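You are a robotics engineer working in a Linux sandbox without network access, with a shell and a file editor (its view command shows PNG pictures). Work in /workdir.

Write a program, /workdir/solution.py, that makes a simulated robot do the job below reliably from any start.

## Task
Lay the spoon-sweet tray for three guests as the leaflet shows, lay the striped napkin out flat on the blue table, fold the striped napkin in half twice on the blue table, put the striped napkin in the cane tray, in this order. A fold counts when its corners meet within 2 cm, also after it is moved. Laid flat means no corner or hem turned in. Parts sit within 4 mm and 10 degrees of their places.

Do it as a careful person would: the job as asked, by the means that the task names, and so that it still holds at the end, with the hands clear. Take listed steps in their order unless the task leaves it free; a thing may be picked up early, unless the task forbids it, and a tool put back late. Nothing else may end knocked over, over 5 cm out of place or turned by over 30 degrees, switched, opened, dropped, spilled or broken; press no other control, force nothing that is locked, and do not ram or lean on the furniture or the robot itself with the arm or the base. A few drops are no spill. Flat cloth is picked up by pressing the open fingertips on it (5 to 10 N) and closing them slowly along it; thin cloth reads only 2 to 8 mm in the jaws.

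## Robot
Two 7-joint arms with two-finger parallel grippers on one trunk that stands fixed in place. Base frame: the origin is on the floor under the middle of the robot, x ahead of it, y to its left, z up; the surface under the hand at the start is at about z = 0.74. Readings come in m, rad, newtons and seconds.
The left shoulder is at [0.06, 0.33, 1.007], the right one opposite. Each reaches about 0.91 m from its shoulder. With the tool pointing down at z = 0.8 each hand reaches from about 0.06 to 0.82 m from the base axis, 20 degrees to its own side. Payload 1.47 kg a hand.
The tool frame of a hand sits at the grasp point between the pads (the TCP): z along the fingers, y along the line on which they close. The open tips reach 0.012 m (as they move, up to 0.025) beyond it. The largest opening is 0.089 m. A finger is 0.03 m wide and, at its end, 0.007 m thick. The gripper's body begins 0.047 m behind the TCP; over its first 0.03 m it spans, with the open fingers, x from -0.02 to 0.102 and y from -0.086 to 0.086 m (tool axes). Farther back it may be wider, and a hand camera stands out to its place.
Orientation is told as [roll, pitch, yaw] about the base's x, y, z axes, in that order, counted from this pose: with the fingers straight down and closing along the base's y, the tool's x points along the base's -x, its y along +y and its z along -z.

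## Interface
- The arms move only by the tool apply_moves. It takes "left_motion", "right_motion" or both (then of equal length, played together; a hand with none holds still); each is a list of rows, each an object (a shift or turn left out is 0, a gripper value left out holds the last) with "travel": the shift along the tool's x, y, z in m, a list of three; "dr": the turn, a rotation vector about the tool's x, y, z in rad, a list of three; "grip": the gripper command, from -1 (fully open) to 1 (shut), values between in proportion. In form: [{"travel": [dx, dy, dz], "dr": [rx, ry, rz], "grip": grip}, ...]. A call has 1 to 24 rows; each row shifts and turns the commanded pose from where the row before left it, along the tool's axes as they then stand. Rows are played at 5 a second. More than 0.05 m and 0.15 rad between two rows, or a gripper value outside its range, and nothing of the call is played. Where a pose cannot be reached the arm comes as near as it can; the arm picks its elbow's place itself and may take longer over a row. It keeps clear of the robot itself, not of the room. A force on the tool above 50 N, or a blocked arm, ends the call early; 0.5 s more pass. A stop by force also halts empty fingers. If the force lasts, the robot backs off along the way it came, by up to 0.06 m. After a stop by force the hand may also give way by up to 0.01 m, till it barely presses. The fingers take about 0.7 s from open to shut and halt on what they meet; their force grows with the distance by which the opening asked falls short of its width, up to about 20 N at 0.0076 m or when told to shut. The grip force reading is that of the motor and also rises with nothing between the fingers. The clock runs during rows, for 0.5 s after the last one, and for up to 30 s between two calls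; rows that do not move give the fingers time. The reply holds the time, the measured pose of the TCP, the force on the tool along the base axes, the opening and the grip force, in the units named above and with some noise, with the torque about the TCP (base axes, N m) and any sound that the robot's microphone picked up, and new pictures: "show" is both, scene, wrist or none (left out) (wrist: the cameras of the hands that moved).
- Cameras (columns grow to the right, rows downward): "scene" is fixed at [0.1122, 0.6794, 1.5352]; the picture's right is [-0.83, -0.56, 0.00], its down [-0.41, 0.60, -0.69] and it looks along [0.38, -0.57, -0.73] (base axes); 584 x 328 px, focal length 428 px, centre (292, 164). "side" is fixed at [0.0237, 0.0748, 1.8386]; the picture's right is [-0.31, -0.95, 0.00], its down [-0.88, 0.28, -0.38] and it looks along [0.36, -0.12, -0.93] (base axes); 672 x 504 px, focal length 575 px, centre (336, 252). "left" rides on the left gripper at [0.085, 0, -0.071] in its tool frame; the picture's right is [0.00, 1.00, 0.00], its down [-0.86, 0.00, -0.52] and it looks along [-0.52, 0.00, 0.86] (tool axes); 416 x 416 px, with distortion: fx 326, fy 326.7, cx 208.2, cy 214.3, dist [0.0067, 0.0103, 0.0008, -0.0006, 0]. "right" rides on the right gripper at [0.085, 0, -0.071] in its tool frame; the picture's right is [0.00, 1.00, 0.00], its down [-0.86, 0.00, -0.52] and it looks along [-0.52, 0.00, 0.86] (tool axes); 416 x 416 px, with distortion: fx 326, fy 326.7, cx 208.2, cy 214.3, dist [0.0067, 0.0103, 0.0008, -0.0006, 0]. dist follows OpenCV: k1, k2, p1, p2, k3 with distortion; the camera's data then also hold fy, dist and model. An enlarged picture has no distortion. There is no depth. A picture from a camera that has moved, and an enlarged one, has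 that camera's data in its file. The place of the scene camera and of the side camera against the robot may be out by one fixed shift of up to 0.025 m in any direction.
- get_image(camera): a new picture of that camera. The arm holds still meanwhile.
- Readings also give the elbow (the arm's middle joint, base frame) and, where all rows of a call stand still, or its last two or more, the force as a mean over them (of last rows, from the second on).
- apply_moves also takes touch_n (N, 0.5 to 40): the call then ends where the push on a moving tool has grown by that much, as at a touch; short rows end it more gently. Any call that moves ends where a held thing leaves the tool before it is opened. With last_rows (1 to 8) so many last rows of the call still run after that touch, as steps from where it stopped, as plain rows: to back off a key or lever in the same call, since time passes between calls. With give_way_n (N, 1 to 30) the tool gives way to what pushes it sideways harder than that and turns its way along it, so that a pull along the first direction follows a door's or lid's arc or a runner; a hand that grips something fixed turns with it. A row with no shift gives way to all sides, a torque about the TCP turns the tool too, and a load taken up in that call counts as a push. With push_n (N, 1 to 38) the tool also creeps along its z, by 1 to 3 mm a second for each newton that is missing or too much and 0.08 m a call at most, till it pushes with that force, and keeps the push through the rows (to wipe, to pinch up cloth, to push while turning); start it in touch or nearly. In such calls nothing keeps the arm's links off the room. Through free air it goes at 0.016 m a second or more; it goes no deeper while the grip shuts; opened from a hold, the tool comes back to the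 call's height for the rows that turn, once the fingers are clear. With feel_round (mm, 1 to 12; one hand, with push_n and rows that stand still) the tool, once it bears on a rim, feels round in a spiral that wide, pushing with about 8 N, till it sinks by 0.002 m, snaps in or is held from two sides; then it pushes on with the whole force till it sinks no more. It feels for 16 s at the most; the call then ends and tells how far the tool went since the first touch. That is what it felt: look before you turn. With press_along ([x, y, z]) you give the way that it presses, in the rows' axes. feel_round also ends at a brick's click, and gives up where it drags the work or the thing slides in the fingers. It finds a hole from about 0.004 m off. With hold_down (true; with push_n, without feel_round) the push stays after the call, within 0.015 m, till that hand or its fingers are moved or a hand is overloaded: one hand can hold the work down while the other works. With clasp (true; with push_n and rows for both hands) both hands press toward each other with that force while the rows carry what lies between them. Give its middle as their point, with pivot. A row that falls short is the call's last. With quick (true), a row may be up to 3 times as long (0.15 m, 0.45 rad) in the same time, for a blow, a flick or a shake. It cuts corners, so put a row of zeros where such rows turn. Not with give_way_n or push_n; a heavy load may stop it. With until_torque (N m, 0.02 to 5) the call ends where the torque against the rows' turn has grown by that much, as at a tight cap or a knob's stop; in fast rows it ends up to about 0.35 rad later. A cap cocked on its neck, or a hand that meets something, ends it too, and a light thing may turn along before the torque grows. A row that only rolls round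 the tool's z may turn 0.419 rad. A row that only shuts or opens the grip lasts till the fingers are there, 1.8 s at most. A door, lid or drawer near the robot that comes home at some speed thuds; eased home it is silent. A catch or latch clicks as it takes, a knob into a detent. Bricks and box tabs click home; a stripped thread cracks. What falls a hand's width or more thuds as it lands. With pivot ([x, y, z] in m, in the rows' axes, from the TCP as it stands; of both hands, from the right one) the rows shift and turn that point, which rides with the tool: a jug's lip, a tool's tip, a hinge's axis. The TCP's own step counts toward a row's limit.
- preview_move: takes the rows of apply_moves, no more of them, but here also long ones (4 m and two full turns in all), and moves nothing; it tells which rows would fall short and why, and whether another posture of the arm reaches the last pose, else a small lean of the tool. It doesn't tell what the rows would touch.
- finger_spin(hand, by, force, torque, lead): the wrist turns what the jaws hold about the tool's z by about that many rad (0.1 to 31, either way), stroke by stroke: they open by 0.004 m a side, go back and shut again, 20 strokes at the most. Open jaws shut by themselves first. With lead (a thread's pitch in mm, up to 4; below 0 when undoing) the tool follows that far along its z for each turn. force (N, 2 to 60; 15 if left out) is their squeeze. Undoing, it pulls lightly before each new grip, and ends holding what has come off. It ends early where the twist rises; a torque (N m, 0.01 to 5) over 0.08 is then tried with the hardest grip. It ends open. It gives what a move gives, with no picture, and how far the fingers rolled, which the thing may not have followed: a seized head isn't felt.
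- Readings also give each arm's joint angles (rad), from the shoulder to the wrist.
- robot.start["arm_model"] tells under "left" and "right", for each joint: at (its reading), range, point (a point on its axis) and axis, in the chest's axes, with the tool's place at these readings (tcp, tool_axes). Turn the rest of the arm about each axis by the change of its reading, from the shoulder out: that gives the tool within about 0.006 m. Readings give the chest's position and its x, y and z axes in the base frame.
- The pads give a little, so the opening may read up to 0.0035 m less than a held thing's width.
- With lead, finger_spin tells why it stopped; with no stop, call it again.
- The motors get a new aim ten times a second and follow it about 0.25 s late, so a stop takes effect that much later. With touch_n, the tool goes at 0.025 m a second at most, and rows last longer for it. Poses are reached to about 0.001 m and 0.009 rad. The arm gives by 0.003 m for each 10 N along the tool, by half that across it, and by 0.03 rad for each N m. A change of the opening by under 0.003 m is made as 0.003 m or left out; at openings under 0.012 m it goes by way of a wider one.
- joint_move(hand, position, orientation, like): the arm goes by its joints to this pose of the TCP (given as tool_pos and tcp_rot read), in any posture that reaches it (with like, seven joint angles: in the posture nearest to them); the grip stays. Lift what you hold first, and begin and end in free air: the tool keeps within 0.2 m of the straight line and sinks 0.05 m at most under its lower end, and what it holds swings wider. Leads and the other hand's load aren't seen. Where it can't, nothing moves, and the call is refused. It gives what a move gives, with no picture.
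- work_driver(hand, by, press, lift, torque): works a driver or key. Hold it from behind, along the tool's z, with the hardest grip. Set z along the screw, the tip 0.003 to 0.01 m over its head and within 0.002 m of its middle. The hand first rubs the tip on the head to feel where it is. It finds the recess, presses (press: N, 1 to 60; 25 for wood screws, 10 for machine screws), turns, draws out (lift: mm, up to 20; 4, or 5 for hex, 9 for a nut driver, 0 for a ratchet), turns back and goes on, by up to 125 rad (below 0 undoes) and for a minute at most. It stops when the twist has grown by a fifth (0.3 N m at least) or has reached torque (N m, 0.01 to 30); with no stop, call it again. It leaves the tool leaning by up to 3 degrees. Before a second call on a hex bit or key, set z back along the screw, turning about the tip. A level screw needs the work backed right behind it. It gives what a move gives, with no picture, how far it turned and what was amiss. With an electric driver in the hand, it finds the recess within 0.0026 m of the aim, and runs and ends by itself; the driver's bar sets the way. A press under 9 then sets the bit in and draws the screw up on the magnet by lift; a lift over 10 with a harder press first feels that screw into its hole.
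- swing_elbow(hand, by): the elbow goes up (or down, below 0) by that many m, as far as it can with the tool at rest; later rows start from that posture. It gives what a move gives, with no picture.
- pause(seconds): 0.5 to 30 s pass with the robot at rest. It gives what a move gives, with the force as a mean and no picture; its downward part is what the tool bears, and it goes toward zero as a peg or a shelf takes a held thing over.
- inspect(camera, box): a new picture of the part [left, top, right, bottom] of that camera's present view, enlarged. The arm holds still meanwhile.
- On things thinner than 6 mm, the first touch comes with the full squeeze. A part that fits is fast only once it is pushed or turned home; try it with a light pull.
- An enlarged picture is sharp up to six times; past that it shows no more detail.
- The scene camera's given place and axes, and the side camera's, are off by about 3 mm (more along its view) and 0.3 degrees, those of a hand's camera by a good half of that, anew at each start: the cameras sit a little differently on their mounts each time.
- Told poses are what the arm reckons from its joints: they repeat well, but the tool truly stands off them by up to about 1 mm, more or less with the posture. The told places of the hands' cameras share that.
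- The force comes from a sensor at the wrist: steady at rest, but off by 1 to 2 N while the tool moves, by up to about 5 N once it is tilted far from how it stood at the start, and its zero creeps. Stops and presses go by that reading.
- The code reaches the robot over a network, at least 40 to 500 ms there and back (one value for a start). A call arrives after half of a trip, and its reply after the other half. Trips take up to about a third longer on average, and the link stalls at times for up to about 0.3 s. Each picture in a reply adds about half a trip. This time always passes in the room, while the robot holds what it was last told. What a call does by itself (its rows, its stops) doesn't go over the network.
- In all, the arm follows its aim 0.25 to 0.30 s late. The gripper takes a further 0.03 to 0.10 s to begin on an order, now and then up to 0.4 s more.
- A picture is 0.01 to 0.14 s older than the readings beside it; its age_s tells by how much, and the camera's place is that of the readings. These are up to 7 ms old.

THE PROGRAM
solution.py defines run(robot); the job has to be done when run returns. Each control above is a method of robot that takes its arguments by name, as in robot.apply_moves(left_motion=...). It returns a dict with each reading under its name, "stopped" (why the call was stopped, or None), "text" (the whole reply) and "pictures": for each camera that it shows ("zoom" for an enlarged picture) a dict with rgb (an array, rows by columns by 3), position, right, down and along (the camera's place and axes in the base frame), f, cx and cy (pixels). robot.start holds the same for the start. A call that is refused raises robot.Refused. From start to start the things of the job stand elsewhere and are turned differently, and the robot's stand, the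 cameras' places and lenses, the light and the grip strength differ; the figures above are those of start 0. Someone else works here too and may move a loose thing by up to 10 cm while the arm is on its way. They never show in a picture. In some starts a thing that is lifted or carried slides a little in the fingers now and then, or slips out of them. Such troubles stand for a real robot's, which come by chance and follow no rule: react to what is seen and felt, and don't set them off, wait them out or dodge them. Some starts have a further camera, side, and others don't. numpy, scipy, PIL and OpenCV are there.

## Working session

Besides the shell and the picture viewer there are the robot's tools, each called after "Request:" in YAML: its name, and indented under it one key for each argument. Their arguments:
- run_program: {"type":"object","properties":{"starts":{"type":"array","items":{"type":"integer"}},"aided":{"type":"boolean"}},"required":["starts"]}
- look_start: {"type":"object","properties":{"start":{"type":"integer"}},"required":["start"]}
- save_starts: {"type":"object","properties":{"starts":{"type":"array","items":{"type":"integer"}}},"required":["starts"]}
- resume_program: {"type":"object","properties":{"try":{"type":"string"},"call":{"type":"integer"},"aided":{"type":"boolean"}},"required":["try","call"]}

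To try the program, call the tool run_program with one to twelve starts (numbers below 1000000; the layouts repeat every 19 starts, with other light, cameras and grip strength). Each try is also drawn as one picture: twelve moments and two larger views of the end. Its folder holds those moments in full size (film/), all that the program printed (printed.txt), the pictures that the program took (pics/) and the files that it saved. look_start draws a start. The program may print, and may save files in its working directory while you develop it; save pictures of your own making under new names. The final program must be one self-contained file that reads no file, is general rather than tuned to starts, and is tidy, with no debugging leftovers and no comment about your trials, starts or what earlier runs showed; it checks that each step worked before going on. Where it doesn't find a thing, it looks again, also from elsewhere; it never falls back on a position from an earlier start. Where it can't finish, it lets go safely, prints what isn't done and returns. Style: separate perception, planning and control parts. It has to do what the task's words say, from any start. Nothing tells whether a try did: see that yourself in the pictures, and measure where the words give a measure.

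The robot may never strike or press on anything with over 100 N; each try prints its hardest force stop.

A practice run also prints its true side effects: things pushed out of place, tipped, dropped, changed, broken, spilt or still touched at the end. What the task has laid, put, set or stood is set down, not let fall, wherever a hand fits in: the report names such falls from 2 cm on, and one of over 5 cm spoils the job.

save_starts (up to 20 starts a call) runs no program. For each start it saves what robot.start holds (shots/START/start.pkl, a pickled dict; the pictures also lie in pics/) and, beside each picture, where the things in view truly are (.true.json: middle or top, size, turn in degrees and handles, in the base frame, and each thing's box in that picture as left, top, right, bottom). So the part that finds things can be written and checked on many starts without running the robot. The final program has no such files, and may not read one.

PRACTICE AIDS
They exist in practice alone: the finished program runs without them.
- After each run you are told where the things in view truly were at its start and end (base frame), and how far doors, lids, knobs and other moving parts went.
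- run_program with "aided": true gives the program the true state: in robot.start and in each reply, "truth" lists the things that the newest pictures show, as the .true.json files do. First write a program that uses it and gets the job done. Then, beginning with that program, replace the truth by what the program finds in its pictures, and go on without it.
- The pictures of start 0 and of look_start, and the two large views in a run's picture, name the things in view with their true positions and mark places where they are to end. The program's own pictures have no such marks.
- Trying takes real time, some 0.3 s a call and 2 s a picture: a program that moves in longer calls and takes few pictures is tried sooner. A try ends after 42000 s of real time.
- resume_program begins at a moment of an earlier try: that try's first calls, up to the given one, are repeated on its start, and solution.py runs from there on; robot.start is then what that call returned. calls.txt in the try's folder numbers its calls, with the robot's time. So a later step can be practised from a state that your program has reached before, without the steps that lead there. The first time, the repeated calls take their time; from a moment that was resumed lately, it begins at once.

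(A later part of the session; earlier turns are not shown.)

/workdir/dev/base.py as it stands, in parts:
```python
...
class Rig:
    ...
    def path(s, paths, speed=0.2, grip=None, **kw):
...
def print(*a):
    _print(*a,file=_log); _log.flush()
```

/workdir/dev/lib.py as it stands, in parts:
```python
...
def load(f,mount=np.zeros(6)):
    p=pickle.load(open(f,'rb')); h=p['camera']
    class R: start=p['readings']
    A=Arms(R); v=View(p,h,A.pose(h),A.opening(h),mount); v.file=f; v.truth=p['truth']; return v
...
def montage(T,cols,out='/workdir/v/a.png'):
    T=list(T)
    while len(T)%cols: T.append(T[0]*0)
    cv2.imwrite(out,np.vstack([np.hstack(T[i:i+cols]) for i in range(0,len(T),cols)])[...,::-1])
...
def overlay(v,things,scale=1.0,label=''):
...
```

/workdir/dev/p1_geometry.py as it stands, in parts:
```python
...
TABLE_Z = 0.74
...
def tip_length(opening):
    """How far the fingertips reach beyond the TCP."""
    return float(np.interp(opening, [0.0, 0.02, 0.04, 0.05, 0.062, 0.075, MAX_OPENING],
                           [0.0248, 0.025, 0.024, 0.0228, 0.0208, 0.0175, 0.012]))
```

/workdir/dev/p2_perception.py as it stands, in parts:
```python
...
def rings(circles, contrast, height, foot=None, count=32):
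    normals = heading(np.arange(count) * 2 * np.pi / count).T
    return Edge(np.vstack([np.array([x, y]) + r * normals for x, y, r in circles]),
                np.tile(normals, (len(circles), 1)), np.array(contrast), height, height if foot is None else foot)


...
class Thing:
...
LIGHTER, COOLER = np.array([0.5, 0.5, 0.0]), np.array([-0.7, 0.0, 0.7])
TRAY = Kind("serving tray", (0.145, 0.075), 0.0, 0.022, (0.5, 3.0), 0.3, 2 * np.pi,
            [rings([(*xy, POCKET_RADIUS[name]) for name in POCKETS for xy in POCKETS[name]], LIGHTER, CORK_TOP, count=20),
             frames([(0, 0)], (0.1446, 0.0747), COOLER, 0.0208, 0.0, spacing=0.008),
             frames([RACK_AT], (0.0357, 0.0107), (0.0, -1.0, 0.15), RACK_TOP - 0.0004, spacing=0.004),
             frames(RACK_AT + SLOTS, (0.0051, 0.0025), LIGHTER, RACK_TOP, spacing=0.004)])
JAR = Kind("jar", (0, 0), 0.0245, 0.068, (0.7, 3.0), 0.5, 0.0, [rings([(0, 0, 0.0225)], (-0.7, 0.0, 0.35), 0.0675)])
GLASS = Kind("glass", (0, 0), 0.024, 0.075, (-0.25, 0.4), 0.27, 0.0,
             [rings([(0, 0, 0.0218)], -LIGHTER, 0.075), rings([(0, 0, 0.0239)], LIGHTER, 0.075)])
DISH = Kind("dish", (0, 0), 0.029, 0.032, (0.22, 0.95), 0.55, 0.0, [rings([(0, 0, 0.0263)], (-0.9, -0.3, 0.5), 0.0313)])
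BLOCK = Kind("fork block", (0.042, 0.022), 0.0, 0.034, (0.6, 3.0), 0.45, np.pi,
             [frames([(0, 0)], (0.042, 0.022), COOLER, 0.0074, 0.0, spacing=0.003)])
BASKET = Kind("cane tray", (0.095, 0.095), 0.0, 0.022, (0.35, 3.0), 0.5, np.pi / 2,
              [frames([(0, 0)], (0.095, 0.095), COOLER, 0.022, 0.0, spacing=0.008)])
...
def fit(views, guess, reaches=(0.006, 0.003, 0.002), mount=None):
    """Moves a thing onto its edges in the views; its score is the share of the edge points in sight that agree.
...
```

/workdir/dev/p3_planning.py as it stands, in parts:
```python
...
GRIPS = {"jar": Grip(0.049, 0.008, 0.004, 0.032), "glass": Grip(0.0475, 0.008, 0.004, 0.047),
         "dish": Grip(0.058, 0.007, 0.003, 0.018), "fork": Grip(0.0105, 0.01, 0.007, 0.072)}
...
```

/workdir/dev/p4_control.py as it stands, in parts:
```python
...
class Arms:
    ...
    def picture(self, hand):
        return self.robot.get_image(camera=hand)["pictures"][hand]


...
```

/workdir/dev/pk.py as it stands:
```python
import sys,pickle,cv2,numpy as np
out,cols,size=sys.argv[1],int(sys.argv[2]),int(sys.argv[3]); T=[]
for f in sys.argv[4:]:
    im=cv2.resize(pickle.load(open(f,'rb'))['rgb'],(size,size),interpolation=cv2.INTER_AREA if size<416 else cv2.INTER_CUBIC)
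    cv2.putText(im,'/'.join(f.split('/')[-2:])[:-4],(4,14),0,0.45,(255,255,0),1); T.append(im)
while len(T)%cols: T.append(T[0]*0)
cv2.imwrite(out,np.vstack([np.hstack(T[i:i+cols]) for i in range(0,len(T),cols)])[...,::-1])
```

Request:
run_program:
  starts: [124,125,127,128,129]
  aided: true

```text
start 124: the program ran to its end; ended at 406 s after 240 calls; force stops 0; side effects: none; picture: runs/013_start124/film.png
truly, at the start (base frame, m): serving tray middle [0.49, 0.172, 0.761], turned 93.0 degrees; guest glass middle [0.345, 0.267, 0.778], turned -20.0 degrees; sweet dish middle [0.253, 0.487, 0.756], turned -87.0 degrees; sweet fork middle [0.326, 0.16, 0.8], turned -77.0 degrees; guest glass middle [0.366, 0.458, 0.778], turned -129.0 degrees; sweet dish middle [0.245, 0.258, 0.756], turned 72.0 degrees; sweet fork middle [0.332, 0.136, 0.8], turned -77.0 degrees; guest glass middle [0.669, 0.42, 0.778], turned 86.0 degrees; sweet dish middle [0.242, -0.049, 0.756], turned 64.0 degrees; sweet fork middle [0.342, 0.114, 0.8], turned -77.0 degrees; fig sweet jar middle [0.339, -0.063, 0.774], turned 80.0 degrees; striped napkin middle [0.462, -0.177, 0.755], its own corners [[0.355, -0.131, 0.741], [0.386, -0.174, 0.741], [0.557, -0.199, 0.741], [0.511, -0.081, 0.741]], 32% lying open; blue table top [0.555, 0.0, 0.74], turned 90.0 degrees; cane tray top [0.312, -0.42, 0.745], turned 85.0 degrees; fork block middle [0.334, 0.137, 0.757], turned -77.0 degrees; cane tray middle [0.312, -0.42, 0.751], turned -95.0 degrees
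truly, at the end (base frame, m): serving tray middle [0.491, 0.169, 0.761], turned 93.0 degrees; guest glass middle [0.453, 0.193, 0.789], turned -39.0 degrees; sweet dish middle [0.531, 0.067, 0.764], turned -174.0 degrees; sweet fork middle [0.518, 0.344, 0.767], turned 93.0 degrees; guest glass middle [0.461, 0.062, 0.786], turned 155.0 degrees; sweet dish middle [0.516, 0.197, 0.769], turned 130.0 degrees; sweet fork middle [0.543, 0.328, 0.758], turned 46.0 degrees; guest glass middle [0.456, 0.126, 0.789], turned 15.0 degrees; sweet dish middle [0.529, 0.133, 0.768], turned 88.0 degrees; sweet fork middle [0.525, 0.246, 0.808], turned -87.0 degrees; fig sweet jar middle [0.451, 0.269, 0.782], turned 128.0 degrees; striped napkin middle [0.462, -0.177, 0.755], its own corners [[0.355, -0.131, 0.741], [0.386, -0.174, 0.741], [0.557, -0.199, 0.741], [0.511, -0.081, 0.741]], 32% lying open; blue table top [0.555, 0.0, 0.74], turned 90.0 degrees; cane tray top [0.312, -0.42, 0.745], turned 85.0 degrees; fork block middle [0.334, 0.137, 0.757], turned -77.0 degrees; leaflet middle [0.756, 0.09, 0.873], turned -87.0 degrees

start 125: the program ran to its end; ended at 510 s after 273 calls; force stops 0; side effects: none; picture: runs/013_start125/film.png
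truly, at the start (base frame, m): serving tray middle [0.482, 0.072, 0.761], turned 94.0 degrees; guest glass middle [0.336, 0.218, 0.778], turned 171.0 degrees; sweet dish middle [0.223, 0.32, 0.756], turned 101.0 degrees; sweet fork middle [0.287, -0.017, 0.8], turned -121.0 degrees; guest glass middle [0.441, 0.291, 0.778], turned -178.0 degrees; sweet dish middle [0.2, 0.152, 0.756], turned 153.0 degrees; sweet fork middle [0.275, -0.037, 0.8], turned -121.0 degrees; guest glass middle [0.612, 0.31, 0.778], turned 138.0 degrees; sweet dish middle [0.249, -0.154, 0.756], turned 73.0 degrees; sweet fork middle [0.267, -0.061, 0.8], turned -121.0 degrees; fig sweet jar middle [0.335, 0.07, 0.774], turned -103.0 degrees; striped napkin middle [0.431, -0.24, 0.755], its own corners [[0.339, -0.176, 0.741], [0.362, -0.22, 0.741], [0.525, -0.277, 0.741], [0.466, -0.127, 0.741]], 35% lying open; blue table top [0.555, -0.1, 0.74], turned 90.0 degrees; cane tray top [0.342, -0.549, 0.745], turned 101.0 degrees; fork block middle [0.277, -0.039, 0.757], turned -121.0 degrees; leaflet middle [0.734, 0.01, 0.873], turned -100.0 degrees
truly, at the end (base frame, m): serving tray middle [0.461, 0.066, 0.761], turned 95.0 degrees; guest glass middle [0.435, 0.093, 0.776], turned 106.0 degrees; sweet dish middle [0.513, -0.037, 0.769], turned 83.0 degrees; sweet fork middle [0.475, 0.274, 0.744], turned 168.0 degrees; guest glass middle [0.427, 0.024, 0.786], turned 129.0 degrees; sweet dish middle [0.502, 0.097, 0.77], turned -117.0 degrees; sweet fork middle [0.497, 0.118, 0.787], turned -23.0 degrees; guest glass middle [0.465, -0.008, 0.777], turned 141.0 degrees; sweet dish middle [0.501, 0.036, 0.77], turned 135.0 degrees; sweet fork middle [0.505, 0.218, 0.762], turned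 96.0 degrees; fig sweet jar middle [0.415, 0.162, 0.782], turned -71.0 degrees; striped napkin middle [0.431, -0.24, 0.755], its own corners [[0.339, -0.176, 0.741], [0.362, -0.22, 0.741], [0.525, -0.277, 0.741], [0.466, -0.127, 0.741]], 35% lying open; blue table top [0.555, -0.1, 0.74], turned 90.0 degrees; cane tray top [0.342, -0.549, 0.745], turned 101.0 degrees; leaflet middle [0.734, 0.01, 0.873], turned -100.0 degrees; cane tray middle [0.342, -0.549, 0.751], turned -79.0 degrees

start 127: the program ran to its end; ended at 523 s after 253 calls; force stops 0; side effects: none; picture: runs/013_start127/film.png
truly, at the start (base frame, m): serving tray middle [0.46, 0.054, 0.761], turned -85.0 degrees; guest glass middle [0.29, 0.212, 0.778], turned -11.0 degrees; sweet dish middle [0.356, 0.381, 0.756], turned 0.0 degrees; sweet fork middle [0.235, -0.066, 0.8], turned -67.0 degrees; guest glass middle [0.612, 0.421, 0.778], turned -18.0 degrees; sweet dish middle [0.515, 0.477, 0.756], turned 86.0 degrees; sweet fork middle [0.244, -0.088, 0.8], turned -67.0 degrees; guest glass middle [0.473, 0.35, 0.778], turned 53.0 degrees; sweet dish middle [0.299, 0.076, 0.756], turned 1.0 degrees; sweet fork middle [0.258, -0.109, 0.8], turned -67.0 degrees; fig sweet jar middle [0.387, 0.279, 0.774], turned -122.0 degrees; striped napkin middle [0.386, -0.23, 0.754], its own corners [[0.285, -0.172, 0.742], [0.305, -0.214, 0.741], [0.479, -0.256, 0.741], [0.47, -0.152, 0.741]], 31% lying open; blue table top [0.555, -0.05, 0.74], turned 90.0 degrees; cane tray top [0.404, -0.491, 0.745], turned 56.0 degrees; fork block middle [0.246, -0.087, 0.757], turned -67.0 degrees; leaflet middle [0.751, 0.151, 0.873], turned -88.0 degrees
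truly, at the end (base frame, m): serving tray middle [0.457, 0.053, 0.761], turned -85.0 degrees; guest glass middle [0.5, 0.027, 0.79], turned -30.0 degrees; sweet dish middle [0.419, 0.089, 0.764], turned -61.0 degrees; sweet fork middle [0.429, -0.073, 0.808], turned -85.0 degrees; guest glass middle [0.484, 0.162, 0.786], turned -86.0 degrees; sweet dish middle [0.413, 0.156, 0.764], turned 27.0 degrees; sweet fork middle [0.428, -0.048, 0.808], turned -85.0 degrees; guest glass middle [0.491, 0.094, 0.79], turned -16.0 degrees; sweet dish middle [0.424, 0.027, 0.764], turned -86.0 degrees; sweet fork middle [0.426, -0.025, 0.808], turned -85.0 degrees; fig sweet jar middle [0.5, -0.045, 0.782], turned -151.0 degrees; striped napkin middle [0.386, -0.23, 0.754], its own corners [[0.285, -0.172, 0.742], [0.305, -0.214, 0.741], [0.479, -0.256, 0.741], [0.47, -0.152, 0.741]], 31% lying open; blue table top [0.555, -0.05, 0.74], turned 90.0 degrees; cane tray top [0.404, -0.491, 0.745], turned 56.0 degrees; fork block middle [0.246, -0.087, 0.757], turned -67.0 degrees; leaflet middle [0.751, 0.151, 0.873], turned -88.0 degrees

start 128: the program ran to its end; ended at 464 s after 257 calls; force stops 0; side effects: none; picture: runs/013_start128/film.png
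truly, at the start (base frame, m): serving tray middle [0.49, 0.22, 0.761], turned -82.0 degrees; guest glass middle [0.333, 0.264, 0.778], turned 159.0 degrees; sweet dish middle [0.371, 0.656, 0.756], turned -76.0 degrees; sweet fork middle [0.226, 0.169, 0.8], turned -67.0 degrees; guest glass middle [0.384, 0.422, 0.778], turned -19.0 degrees; sweet dish middle [0.293, 0.362, 0.756], turned 50.0 degrees; sweet fork middle [0.235, 0.147, 0.8], turned -67.0 degrees; guest glass middle [0.479, 0.513, 0.778], turned -142.0 degrees; sweet dish middle [0.255, 0.276, 0.756], turned -90.0 degrees; sweet fork middle [0.25, 0.127, 0.8], turned -67.0 degrees; fig sweet jar middle [0.352, 0.046, 0.774], turned 79.0 degrees; striped napkin middle [0.408, -0.039, 0.755], its own corners [[0.292, -0.006, 0.747], [0.336, -0.038, 0.741], [0.518, -0.048, 0.741], [0.461, 0.059, 0.741]], 33% lying open; blue table top [0.555, 0.1, 0.74], turned 90.0 degrees; cane tray top [0.318, -0.269, 0.745], turned 84.0 degrees; cane tray middle [0.318, -0.269, 0.751], turned -96.0 degrees; fork block middle [0.238, 0.148, 0.757], turned -67.0 degrees
truly, at the end (base frame, m): serving tray middle [0.492, 0.216, 0.761], turned -83.0 degrees; guest glass middle [0.53, 0.194, 0.789], turned 143.0 degrees; sweet dish middle [0.446, 0.315, 0.764], turned -168.0 degrees; sweet fork middle [0.471, 0.09, 0.808], turned -82.0 degrees; guest glass middle [0.528, 0.261, 0.789], turned -84.0 degrees; sweet dish middle [0.457, 0.251, 0.77], turned -79.0 degrees; sweet fork middle [0.469, 0.114, 0.808], turned -83.0 degrees; guest glass middle [0.515, 0.325, 0.786], turned 139.0 degrees; sweet dish middle [0.456, 0.188, 0.768], turned -110.0 degrees; sweet fork middle [0.463, 0.137, 0.808], turned -80.0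 degrees; fig sweet jar middle [0.538, 0.123, 0.782], turned 101.0 degrees; striped napkin middle [0.408, -0.039, 0.755], its own corners [[0.292, -0.006, 0.747], [0.336, -0.038, 0.741], [0.518, -0.048, 0.741], [0.461, 0.059, 0.741]], 33% lying open; blue table top [0.555, 0.1, 0.74], turned 90.0 degrees; cane tray top [0.318, -0.269, 0.745], turned 84.0 degrees; fork block middle [0.239, 0.148, 0.757], turned -67.0 degrees; leaflet middle [0.757, 0.227, 0.873], turned -100.0 degrees

start 129: the program crashed; ended at 871 s after 492 calls; force stops 0; side effects: none; picture: runs/013_start129/film.png
truly, at the start (base frame, m): serving tray middle [0.658, 0.056, 0.761], turned -92.0 degrees; guest glass middle [0.807, 0.348, 0.778], turned -80.0 degrees; sweet dish middle [0.539, 0.336, 0.756], turned 100.0 degrees; sweet fork middle [0.41, 0.04, 0.8], turned -93.0 degrees; guest glass middle [0.536, 0.435, 0.778], turned 32.0 degrees; sweet dish middle [0.484, 0.045, 0.756], turned 100.0 degrees; sweet fork middle [0.408, 0.016, 0.8], turned -93.0 degrees; guest glass middle [0.484, 0.209, 0.778], turned -150.0 degrees; sweet dish middle [0.387, 0.223, 0.756], turned 50.0 degrees; sweet fork middle [0.413, -0.008, 0.8], turned -93.0 degrees; fig sweet jar middle [0.619, 0.304, 0.774], turned 93.0 degrees; striped napkin middle [0.548, -0.224, 0.755], its own corners [[0.434, -0.187, 0.741], [0.478, -0.226, 0.741], [0.643, -0.228, 0.741], [0.606, -0.13, 0.741]], 31% lying open; blue table top [0.705, -0.05, 0.74], turned 90.0 degrees; cane tray top [0.561, -0.462, 0.745], turned 94.0 degrees; fork block middle [0.411, 0.016, 0.757], turned -93.0 degrees; cane tray middle [0.561, -0.462, 0.751], turned -86.0 degrees
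truly, at the end (base frame, m): serving tray middle [0.665, 0.048, 0.761], turned -93.0 degrees; guest glass middle [0.701, 0.081, 0.789], turned -155.0 degrees; sweet dish middle [0.63, 0.086, 0.768], turned 50.0 degrees; sweet fork middle [0.41, 0.04, 0.8], turned -93.0 degrees; guest glass middle [0.71, 0.152, 0.789], turned -31.0 degrees; sweet dish middle [0.629, 0.023, 0.764], turned 72.0 degrees; sweet fork middle [0.408, 0.016, 0.8], turned -93.0 degrees; guest glass middle [0.699, 0.018, 0.79], turned -46.0 degrees; sweet dish middle [0.387, 0.223, 0.756], turned 50.0 degrees; sweet fork middle [0.413, -0.008, 0.8], turned -93.0 degrees; fig sweet jar middle [0.694, -0.055, 0.782], turned 100.0 degrees; striped napkin middle [0.548, -0.224, 0.755], its own corners [[0.434, -0.187, 0.741], [0.478, -0.226, 0.741], [0.643, -0.228, 0.741], [0.606, -0.13, 0.741]], 31% lying open; blue table top [0.705, -0.05, 0.74], turned 90.0 degrees; cane tray top [0.561, -0.462, 0.745], turned 94.0 degrees
Traceback (most recent call last):
  File "solution.py", line 1014, in run
    _SPY.append(Spy(robot)); return _run(_SPY[0])
                                    ~~~~^^^^^^^^^
  File "solution.py", line 970, in run
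    TrayLayer(bench).lay()
    ~~~~~~~~~~~~~~~~~~~~^^
  File "solution.py", line 843, in lay
    self.persist(f"a {kind.name} is not in its pocket", self.seat_part, kind, place)
    ~~~~~~~~~~~~^^^^^^^^^^^^^^^^^^^^^^^^^^^^^^^^^^^^^^^^^^^^^^^^^^^^^^^^^^^^^^^^^^^^
  File "solution.py", line 854, in persist
    raise Trouble(complaint)
<run_path>.Trouble: a dish is not in its pocket: it is not to be seen
```

```bash
cd /workdir; for s in 124 127; do grep -E "^(SET|DOWN|TRAY|SEATED|PRESS|FELT)" runs/013_start$s/log.txt | cut -c1-260 | head -22; echo; done; grep -h -E "^(DOWN fork|SETB|TRAY)" runs/013_start*/log.txt | cut -c1-100 | tr '\n' ';'
```

```text
DOWN jar 0.0138 [-1.0806  2.752 ] [-0.1 -1.6 -0.6]
PRESS [-1.0524  2.8094] [-1.1 -2.8  5.5] [ 0.1062 -0.0974  0.01  ] [17.7127 19.3018] 0.0126
FELT 0.0075 [-1.1393  2.3909] [-0.2 -0.4  0.4] ['the left tool went since the first touch: [-0.0009, 0.0003, -0.0052]', 'stopped in row 3 (left hand): it sank and bears again, or is held from two sides; the commanded pose is now the measured one']
SEATED jar [0.0007 1.3953] 0.8438
DOWN glass 0.0154 [0.6247 3.146 ] [ 0.  -0.1  0. ]
PRESS [0.2464 2.9899] [0.  0.4 3.7] [-0.0881 -0.01   -0.01  ] [  2.7027 -23.8054] 0.0154
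FELT 0.0081 [-1.6981  7.6062] [ 0.3 -0.8  7. ] ['the left tool went since the first touch: [-0.0028, 0.0052, -0.0074]']
SEATED glass [-1.5678 -7.3248] 0.6094
DOWN glass 0.0159 [1.882  2.1884] [-0.1  0.3  0.3]
PRESS [1.3417 2.6833] [-2.   1.3  5.7] [-0.1211 -0.1602  0.01  ] [ 28.1053 -21.2509] 0.0159
FELT 0.0089 [ 4.8798 -2.3754] [2.5 3.  5.3] ['the left tool went since the first touch: [0.0024, -0.0042, -0.0071]']
SEATED glass [-7.5165 -1.2153] 0.5
DOWN glass 0.0078 [ 0.2821 -2.4202] [0.  0.2 0. ]
SEATED glass [ 0.8052 -1.0614] 0.9375
DOWN dish 0.0159 [-3.4298  0.1796] [-0.5 -0.3 -0.4]
PRESS [-2.9735  0.3978] [-0.3  1.9  6.2] [ 0.087  -0.0031 -0.04  ] [ 0.5016 14.0274] 0.0156
FELT 0.009 [-2.6036  2.3663] [-0.5 -0.8 -0.9] ['the left tool went since the first touch: [-0.0001, 0.0026, -0.0067]', 'stopped in row 3 (left hand): it sank and bears again, or is held from two sides; the commanded pose is now the measured one']
SEATED dish [-2.6829  2.3143] 0.375
DOWN dish 0.016 [3.0334 0.401 ] [-0.1 -0.1 -0.2]
PRESS [2.9615 0.479 ] [-3.3  0.3  5.7] [-0.0316 -0.168   0.    ] [29.4807 -5.5509] 0.0152
FELT 0.007 [ 1.0121 -0.7589] [-0.7  0.2  0.6] ['the left tool went since the first touch: [-0.0027, -0.0004, -0.0082]', 'stopped in row 3 (left hand): it sank and bears again, or is held from two sides; the commanded pose is now the measured one']
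SEATED dish [-4.0228  3.0385] 0.4062

DOWN jar 0.0136 [ 0.7378 -2.4579] [ 0.2 -0.5 -2.1]
PRESS [ 0.845  -2.8785] [-1.   2.6  6.6] [-0.106  -0.0023 -0.02  ] [  0.3485 -16.0576] 0.013
FELT 0.008 [ 0.0427 -2.6294] [ 0.4  0.  -0.6] ['the left tool went since the first touch: [-0.0013, -0.0007, -0.005]', 'stopped in row 3 (left hand): it sank and bears again, or is held from two sides; the commanded pose is now the measured one']
SEATED jar [-1.0755 -1.914 ] 0.8438
DOWN glass 0.0154 [2.4401 1.6697] [ 0.  -0.8 -0.5]
PRESS [1.9479 2.2816] [-0.4 -0.9  6.3] [ 0.1532 -0.0281  0.    ] [ 4.4571 24.3143] 0.015
FELT 0.0112 [ 5.2727 -3.8715] [ 5.2 -0.9  5.7] ['the left tool went since the first touch: [0.0013, -0.0046, -0.0036]']
SEATED glass [-0.2845 -1.7705] 0.2031
DOWN glass 0.016 [-1.78   -3.1595] [ 0.1 -0.3 -0.1]
PRESS [-1.8432 -2.367 ] [-0.7  1.1  6.1] [-0.1072  0.0509 -0.01  ] [ -8.3377 -17.577 ] 0.0159
FELT 0.0124 [ 3.5602 -3.5069] [-5.2  1.3  6.1] ['the left tool went since the first touch: [0.0059, -0.0005, -0.0037]']
SEATED glass [0.6235 7.2925] 0.5625
DOWN glass 0.0159 [ 1.7717 -2.3567] [ 0.4 -0.2 -0.3]
PRESS [ 1.6273 -2.5203] [-2.4  1.   6.8] [-0.0508 -0.0599 -0.02  ] [ 8.8118 -7.4706] 0.0158
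FELT 0.0052 [2.0273 2.6154] [ 0.3 -0.3 -0.2] ['the left tool went since the first touch: [-0.0015, 0.0048, -0.0105]', 'stopped in row 3 (left hand): it sank and bears again, or is held from two sides; the commanded pose is now the measured one']
SEATED glass [-0.4395  0.9024] 0.9688
DOWN dish 0.0161 [-2.6487  1.0402] [ 0.4 -0.1 -0.4]
PRESS [-2.8776  0.8482] [-1.7  2.1  6.7] [-0.0284  0.1084 -0.04  ] [-16.1836  -4.2403] 0.0159
FELT 0.0085 [0.9598 4.2567] [1.6 1.  1. ] ['the left tool went since the first touch: [0.0018, 0.0035, -0.0073]', 'stopped in row 3 (left hand): it sank and bears again, or is held from two sides; the commanded pose is now the measured one']
SEATED dish [-1.6572  0.6372] 0.9375
TRAY NOT SEEN
DOWN dish 0.0161 [ 3.0303 -0.3271] [ 0.3 -0.1  0. ]

DOWN fork 0.0162 [-0.1245  0.0963] [-0.6 -0.2  0.1];DOWN fork 0.042 [ 0.3783 -0.3873] [-0.3 -0.1  0.3];DOWN fork 0.042 [-0.1235  0.2892] [-0.8  0.   0.5];SETBACK the jaws missed it;TRAY NOT SEEN;TRAY NOT SEEN;TRAY NOT SEEN;DOWN fork 0.0158 [ 0.192  -0.1076] [-0.8 -0.1  0.4];TRAY NOT SEEN;DOWN fork 0.0252 [-0.116  0.241] [-0.7  0.1  0.5];TRAY NOT SEEN;DOWN fork 0.0271 [ 0.0388 -0.1018] [-0.5 -0.2  0.8];TRAY NOT SEEN;TRAY NOT SEEN;DOWN fork 0.0161 [-0.2722 -0.3037] [ 0.9 -0.3 -0.4];DOWN fork 0.016 [-0.2369 -0.5561] [ 1.1 -0.1 -0.5];DOWN fork 0.016 [ 0.0715 -0.0147] [ 0.9  0.1 -0.4];TRAY NOT SEEN;DOWN fork 0.0418 [-0.0488  0.0289] [-0.1 -0.2 -0.1];DOWN fork 0.0161 [0.5782 0.2096] [-0.2  0.2  0.2];DOWN fork 0.0159 [-0.3479  0.0801] [-1.3 -0.3  1.2];SETBACK the jaws missed it;TRAY NOT SEEN;SETBACK it is not to be seen;SETBACK it is not to be seen;SETBACK it is not to be seen;SETBACK it is not to be seen;SETBACK it is not to be seen;SETBACK it is not to be seen;
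```

```bash
cd /workdir
cat >> dev/lib.py <<'E'
def refreshes(d,pat='*'):
    out=[]
    for f in sorted(glob.glob(f'/workdir/runs/{d}/f[0-9]*_{pat}.pk')):
        r=pickle.load(open(f,'rb')); v=load(f'/workdir/runs/{d}/c{r["n"]:03d}.pkl'); v.eye,v.axes=r['eye'],r['axes']
        m=copy.copy(v); m.clear=np.unpackbits(r['clear'])[:416*416].reshape(416,416); r['v'],r['m']=v,m; r['chain']=v.picture['chain']; out.append(r)
    return out
KINDS={k.name:k for k in (TRAY,JAR,GLASS,DISH,BLOCK,BASKET)}
E
cat > dev/m8.py <<'E'
import sys; sys.path.insert(0,'dev')
from lib import *
from dataclasses import replace
T=[]
for d in ('013_start124','013_start127'):
  R=[r for r in refreshes(d,'tray') if 'put' in r['chain']]
  for r,k in zip(R,[JAR]+[GLASS]*3+[DISH]*2):
    v=r['v']; g=GRIPS[k.name]; foot=v.tool.p+v.tool.R@[0,0,g.tips_at+tip_length(g.width)]
    held=Thing(k,foot[:2],0,foot[2]-TABLE_Z); f=fit([v],held,(0.004,0.002,0.0015))
    K=replace(k,edges=k.edges+[rings([(0,0,{'jar':0.024,'glass':0.0195,'dish':0.0175}[k.name])],LIGHTER,0)])
    tr=Thing(TRAY,*r['after'])
    im=overlay(v,[Thing(K,held.xy,0,held.lift)],1,'%s %.2f'%(((f.xy-held.xy)@v.tool.R[:2,:2]*1000).round(1),f.score)); T.append(im[60:,40:-40].copy()); T[-1][:18]=im[:18,:336]
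montage(T,4)
E
python3 dev/m8.py
```

```text
(no output)
```

View /workdir/v/a.png

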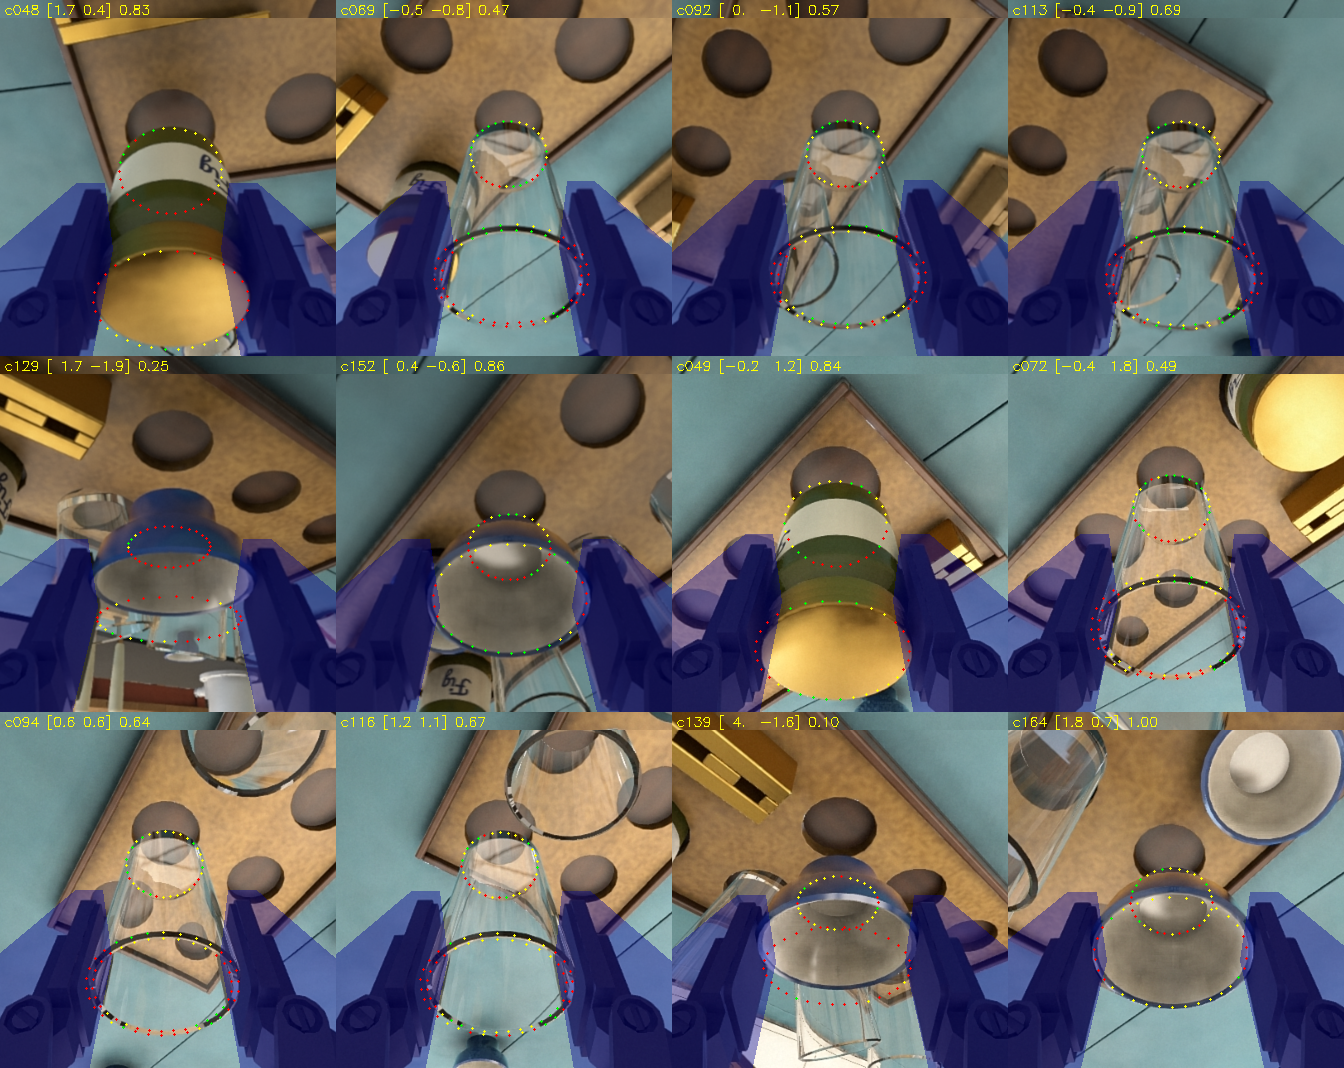

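```bash
cd /workdir; for d in 012_start115 013_start125 013_start129; do grep -B7 "jaws missed" runs/$d/log.txt | grep -v "pic left"| cut -c1-170; done; grep -A3 "DOWN fork" runs/013_start124/log.txt | cut -c1-150 | head -0; grep -h "refresh" runs/013_start12[478]/log.txt | awk '{print}' | python3 -c "
import sys,re,numpy as np
for l in sys.stdin:
    m=re.findall(r'\[([^\]]*)\]',l); d=np.array(m[1].split(),float); sc=float(l.split()[-1])
    if np.hypot(*d)>0.007 or sc<0.7: print(l.strip())
"; python3 dev/pk.py v/a.png 4 330 $(grep -h -o -P '#\K\d+(?= pic left look<(put<stand|pick<stand|stand))' runs/013_start124/log.txt | head -8 | xargs printf 'runs/013_start124/c%03d.pkl ')
```

```text
   refresh glass [0.6562 0.4078] [ 0.0004 -0.0003] 0.0 0.7812
  #178 t368/482 pick<seat_part<persist L P(0.6564 0.4083 h0.1049 y3.24 l0.00,0.00) F[0.2,0.1,0.5] w0.0635 g0
  #179 t370/484 pick<seat_part<persist L P(0.6553 0.4075 h0.0694 y3.23 l0.00,0.00) F[0.0,-0.1,0.2] w0.0635 g0
  #180 t371/485 settle<pick<seat_part L P(0.6561 0.4081 h0.0704 y3.23 l0.00,0.00) F[0.3,0.0,0.3] w0.0635 g0
  #181 t373/488 set_opening<pick<seat_part L P(0.6564 0.4082 h0.0704 y3.23 l0.00,0.00) F[0.3,-0.2,0.2] w0.0385 g0
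  #182 t375/490 set_opening<pick<seat_part L P(0.6564 0.4081 h0.0704 y3.23 l0.00,0.00) F[0.3,-0.4,0.0] w0.0555 g0
  #183 t376/492 pick<seat_part<persist L P(0.6560 0.4077 h0.1651 y3.23 l-0.00,-0.00) F[0.0,-0.7,-0.2] w0.0555 g0
SETBACK the jaws missed it
  #147 t291/507 settle<pick<seat_part L P(0.2466 -0.1541 h0.0392 y1.92 l-0.00,0.00) F[-0.4,-0.1,0.1] w0.0724 g0
  #148 t292/508 settle<pick<seat_part L P(0.2467 -0.1542 h0.0392 y1.92 l-0.00,0.00) F[-0.7,0.2,0.2] w0.0724 g0
  #149 t293/509 settle<pick<seat_part L P(0.2472 -0.1549 h0.0403 y1.92 l-0.00,0.00) F[-0.5,0.0,0.1] w0.0724 g0
  #150 t294/510 settle<pick<seat_part L P(0.2467 -0.1542 h0.0390 y1.92 l-0.00,0.00) F[-0.3,-0.1,-0.1] w0.0724 g0
  #151 t297/512 set_opening<pick<seat_part L P(0.2468 -0.1542 h0.0392 y1.92 l-0.00,0.00) F[-0.5,0.1,-0.1] w0.0493 g0
  #152 t298/513 set_opening<pick<seat_part L P(0.2468 -0.1542 h0.0392 y1.92 l-0.00,0.00) F[-0.4,0.0,-0.3] w0.0643 g0
  #153 t300/515 pick<seat_part<persist L P(0.2471 -0.1553 h0.1358 y1.92 l0.00,-0.00) F[-0.4,0.0,-0.2] w0.0643 g0
SETBACK the jaws missed it
   refresh glass [0.4854 0.2083] [-0.0026  0.0011] 0.0 0.8594
  #86 t167/247 pick<seat_part<persist L P(0.4849 0.2086 h0.1036 y3.93 l0.14,0.14) F[-0.1,-0.3,-0.2] w0.0633 g0
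  #87 t170/249 pick<seat_part<persist L P(0.4851 0.2084 h0.0694 y3.93 l0.14,0.14) F[-0.1,0.1,-0.3] w0.0633 g0
  #88 t172/251 set_opening<pick<seat_part L P(0.4858 0.2080 h0.0696 y3.93 l0.14,0.14) F[0.3,0.1,-0.2] w0.0384 g0
  #89 t174/252 set_opening<pick<seat_part L P(0.4858 0.2080 h0.0696 y3.92 l0.14,0.14) F[-0.1,-0.1,-0.4] w0.0552 g0
  #90 t175/253 pick<seat_part<persist L P(0.4846 0.2078 h0.1651 y3.93 l0.14,0.14) F[0.1,-0.2,-0.6] w0.0552 g0
SETBACK the jaws missed it
refresh serving tray [0.4936 0.1647] [0.0003 0.0004] 0.0001 0.65
refresh serving tray [0.4655 0.064 ] [0.0089 0.0118] 0.2857 0.225
refresh serving tray [0.463  0.0463] [ 0.0064 -0.0057] -0.0117 0.2
refresh serving tray [0.4615 0.0477] [ 0.0048 -0.0042] 0.0043 0.275
refresh serving tray [0.4907 0.2174] [0.0038 0.0013] 0.0069 0.575
refresh serving tray [0.4932 0.2168] [-0.0003  0.    ] -0.0046 0.4
refresh serving tray [0.4982 0.213 ] [ 0.0047 -0.0038] -0.0033 0.25
refresh serving tray [0.4912 0.2156] [-0.0001 -0.0019] -0.0097 0.65
```

View /workdir/v/a.png

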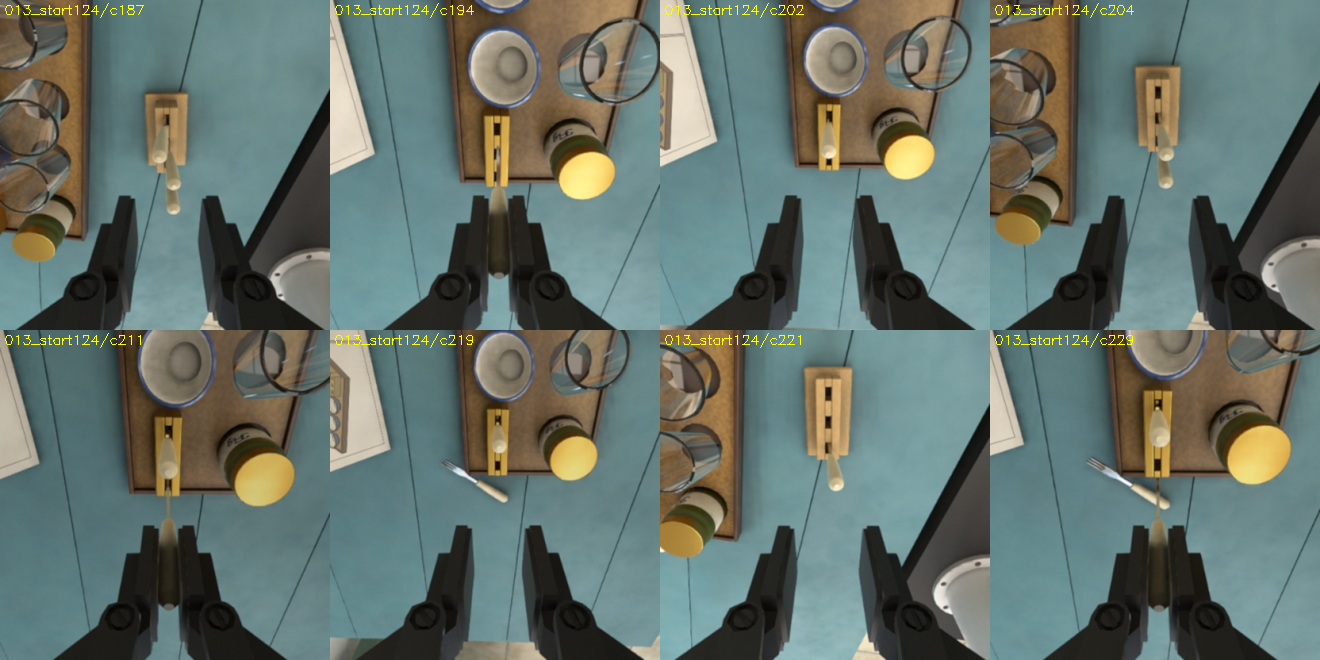

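```bash
cd /workdir; cat > dev/moves.py <<'E'
import sys,glob,pickle,re,numpy as np
for d in sys.argv[1:]:
    last={}
    for f in sorted(glob.glob(f'runs/{d}/c*.pkl')):
        p=pickle.load(open(f,'rb')); T=[t for t in p['truth'] or [] if 'centre' in t]
        cur={}
        for t in T: cur.setdefault(t['name'],[]).append(t)
        for n,L in cur.items():
            if n in last and len(last[n])==len(L):
                for a,b in zip(last[n],L):
                    dd=np.array(b['centre'])-a['centre']
                    if np.hypot(*dd[:2])>0.008 and abs(dd[2])<0.002: print(d,f[-8:-4],n,a['centre'],'->',b['centre'],a.get('yaw'),b.get('yaw'))
            last[n]=L
E
python3 dev/moves.py 012_start115 012_start114 012_start122 013_start124 013_start125 013_start127 013_start128 013_start129 | grep -v fork; grep -A8 "jaws missed" runs/012_start115/log.txt | cut -c1-150; grep -B12 "jaws missed" runs/013_start125/log.txt | head -5 | cut -c1-150
```

```text
012_start115 c185 guest glass [0.655, 0.409, 0.778] -> [0.697, 0.451, 0.778] 173.0 -176.0
013_start125 c142 serving tray [0.48, 0.07, 0.761] -> [0.458, 0.07, 0.761] 93.0 96.0
013_start125 c142 guest glass [0.446, 0.028, 0.786] -> [0.424, 0.027, 0.786] 124.0 127.0
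013_start125 c142 guest glass [0.475, -0.006, 0.777] -> [0.46, -0.006, 0.777] 128.0 131.0
013_start125 c142 fig sweet jar [0.44, 0.166, 0.782] -> [0.411, 0.166, 0.782] -73.0 -70.0
013_start125 c155 sweet dish [0.249, -0.154, 0.756] -> [0.234, -0.209, 0.756] 73.0 74.0
013_start125 c210 guest glass [0.457, -0.007, 0.777] -> [0.465, -0.008, 0.777] 128.0 141.0
013_start129 c082 serving tray [0.658, 0.056, 0.761] -> [0.662, 0.048, 0.761] -92.0 -93.0
013_start129 c094 guest glass [0.484, 0.209, 0.778] -> [0.411, 0.153, 0.778] -150.0 -147.0
SETBACK the jaws missed it
PLAN glass Transfer(hand='left', tilt=0.0, pick=P(0.6562 0.4078 h0.0701 y3.23 l-0.00,-0.00), place=P(0.6813 0.2015 h0.0781 y8.23 l-0.00,0.00), cost=np
  #184 t378/494 travel<pick<seat_part L P(0.6563 0.4077 h0.1652 y3.23 l-0.00,-0.00) F[0.1,-0.6,-0.1] w0.0635 g0
  #185 pic left look<pick<seat_part
   refresh glass [0.6982 0.4503] [0.042  0.0425] 0.0 0.7188
PLAN glass Transfer(hand='left', tilt=0.0, pick=P(0.6982 0.4503 h0.0701 y3.32 l-0.00,-0.00), place=P(0.6813 0.2015 h0.0781 y8.23 l-0.00,0.00), cost=np
  #186 t380/497 travel<pick<seat_part L P(0.6989 0.4498 h0.1647 y3.32 l-0.00,-0.00) F[0.4,-0.2,0.2] w0.0635 g0
  #187 pic left look<pick<seat_part
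   refresh glass [0.6979 0.4499] [-0.0002 -0.0005] 0.0 0.7812
  #143 t287/502 travel<pick<seat_part L P(0.2487 -0.1526 h0.1343 y1.92 l0.00,-0.00) F[-0.4,0.2,-0.1] w0.0724 g0
  #144 pic left look<pick<seat_part
   refresh dish [ 0.2469 -0.1546] [-0.0022 -0.0024] 0.0 1.0
  #145 t289/505 pick<seat_part<persist L P(0.2467 -0.1537 h0.0597 y1.92 l-0.00,0.00) F[-0.5,0.0,-0.1] w0.0724 g0
  #146 t290/506 pick<seat_part<persist L P(0.2475 -0.1556 h0.0395 y1.92 l-0.00,0.00) F[-0.5,0.0,0.0] w0.0724 g0
```

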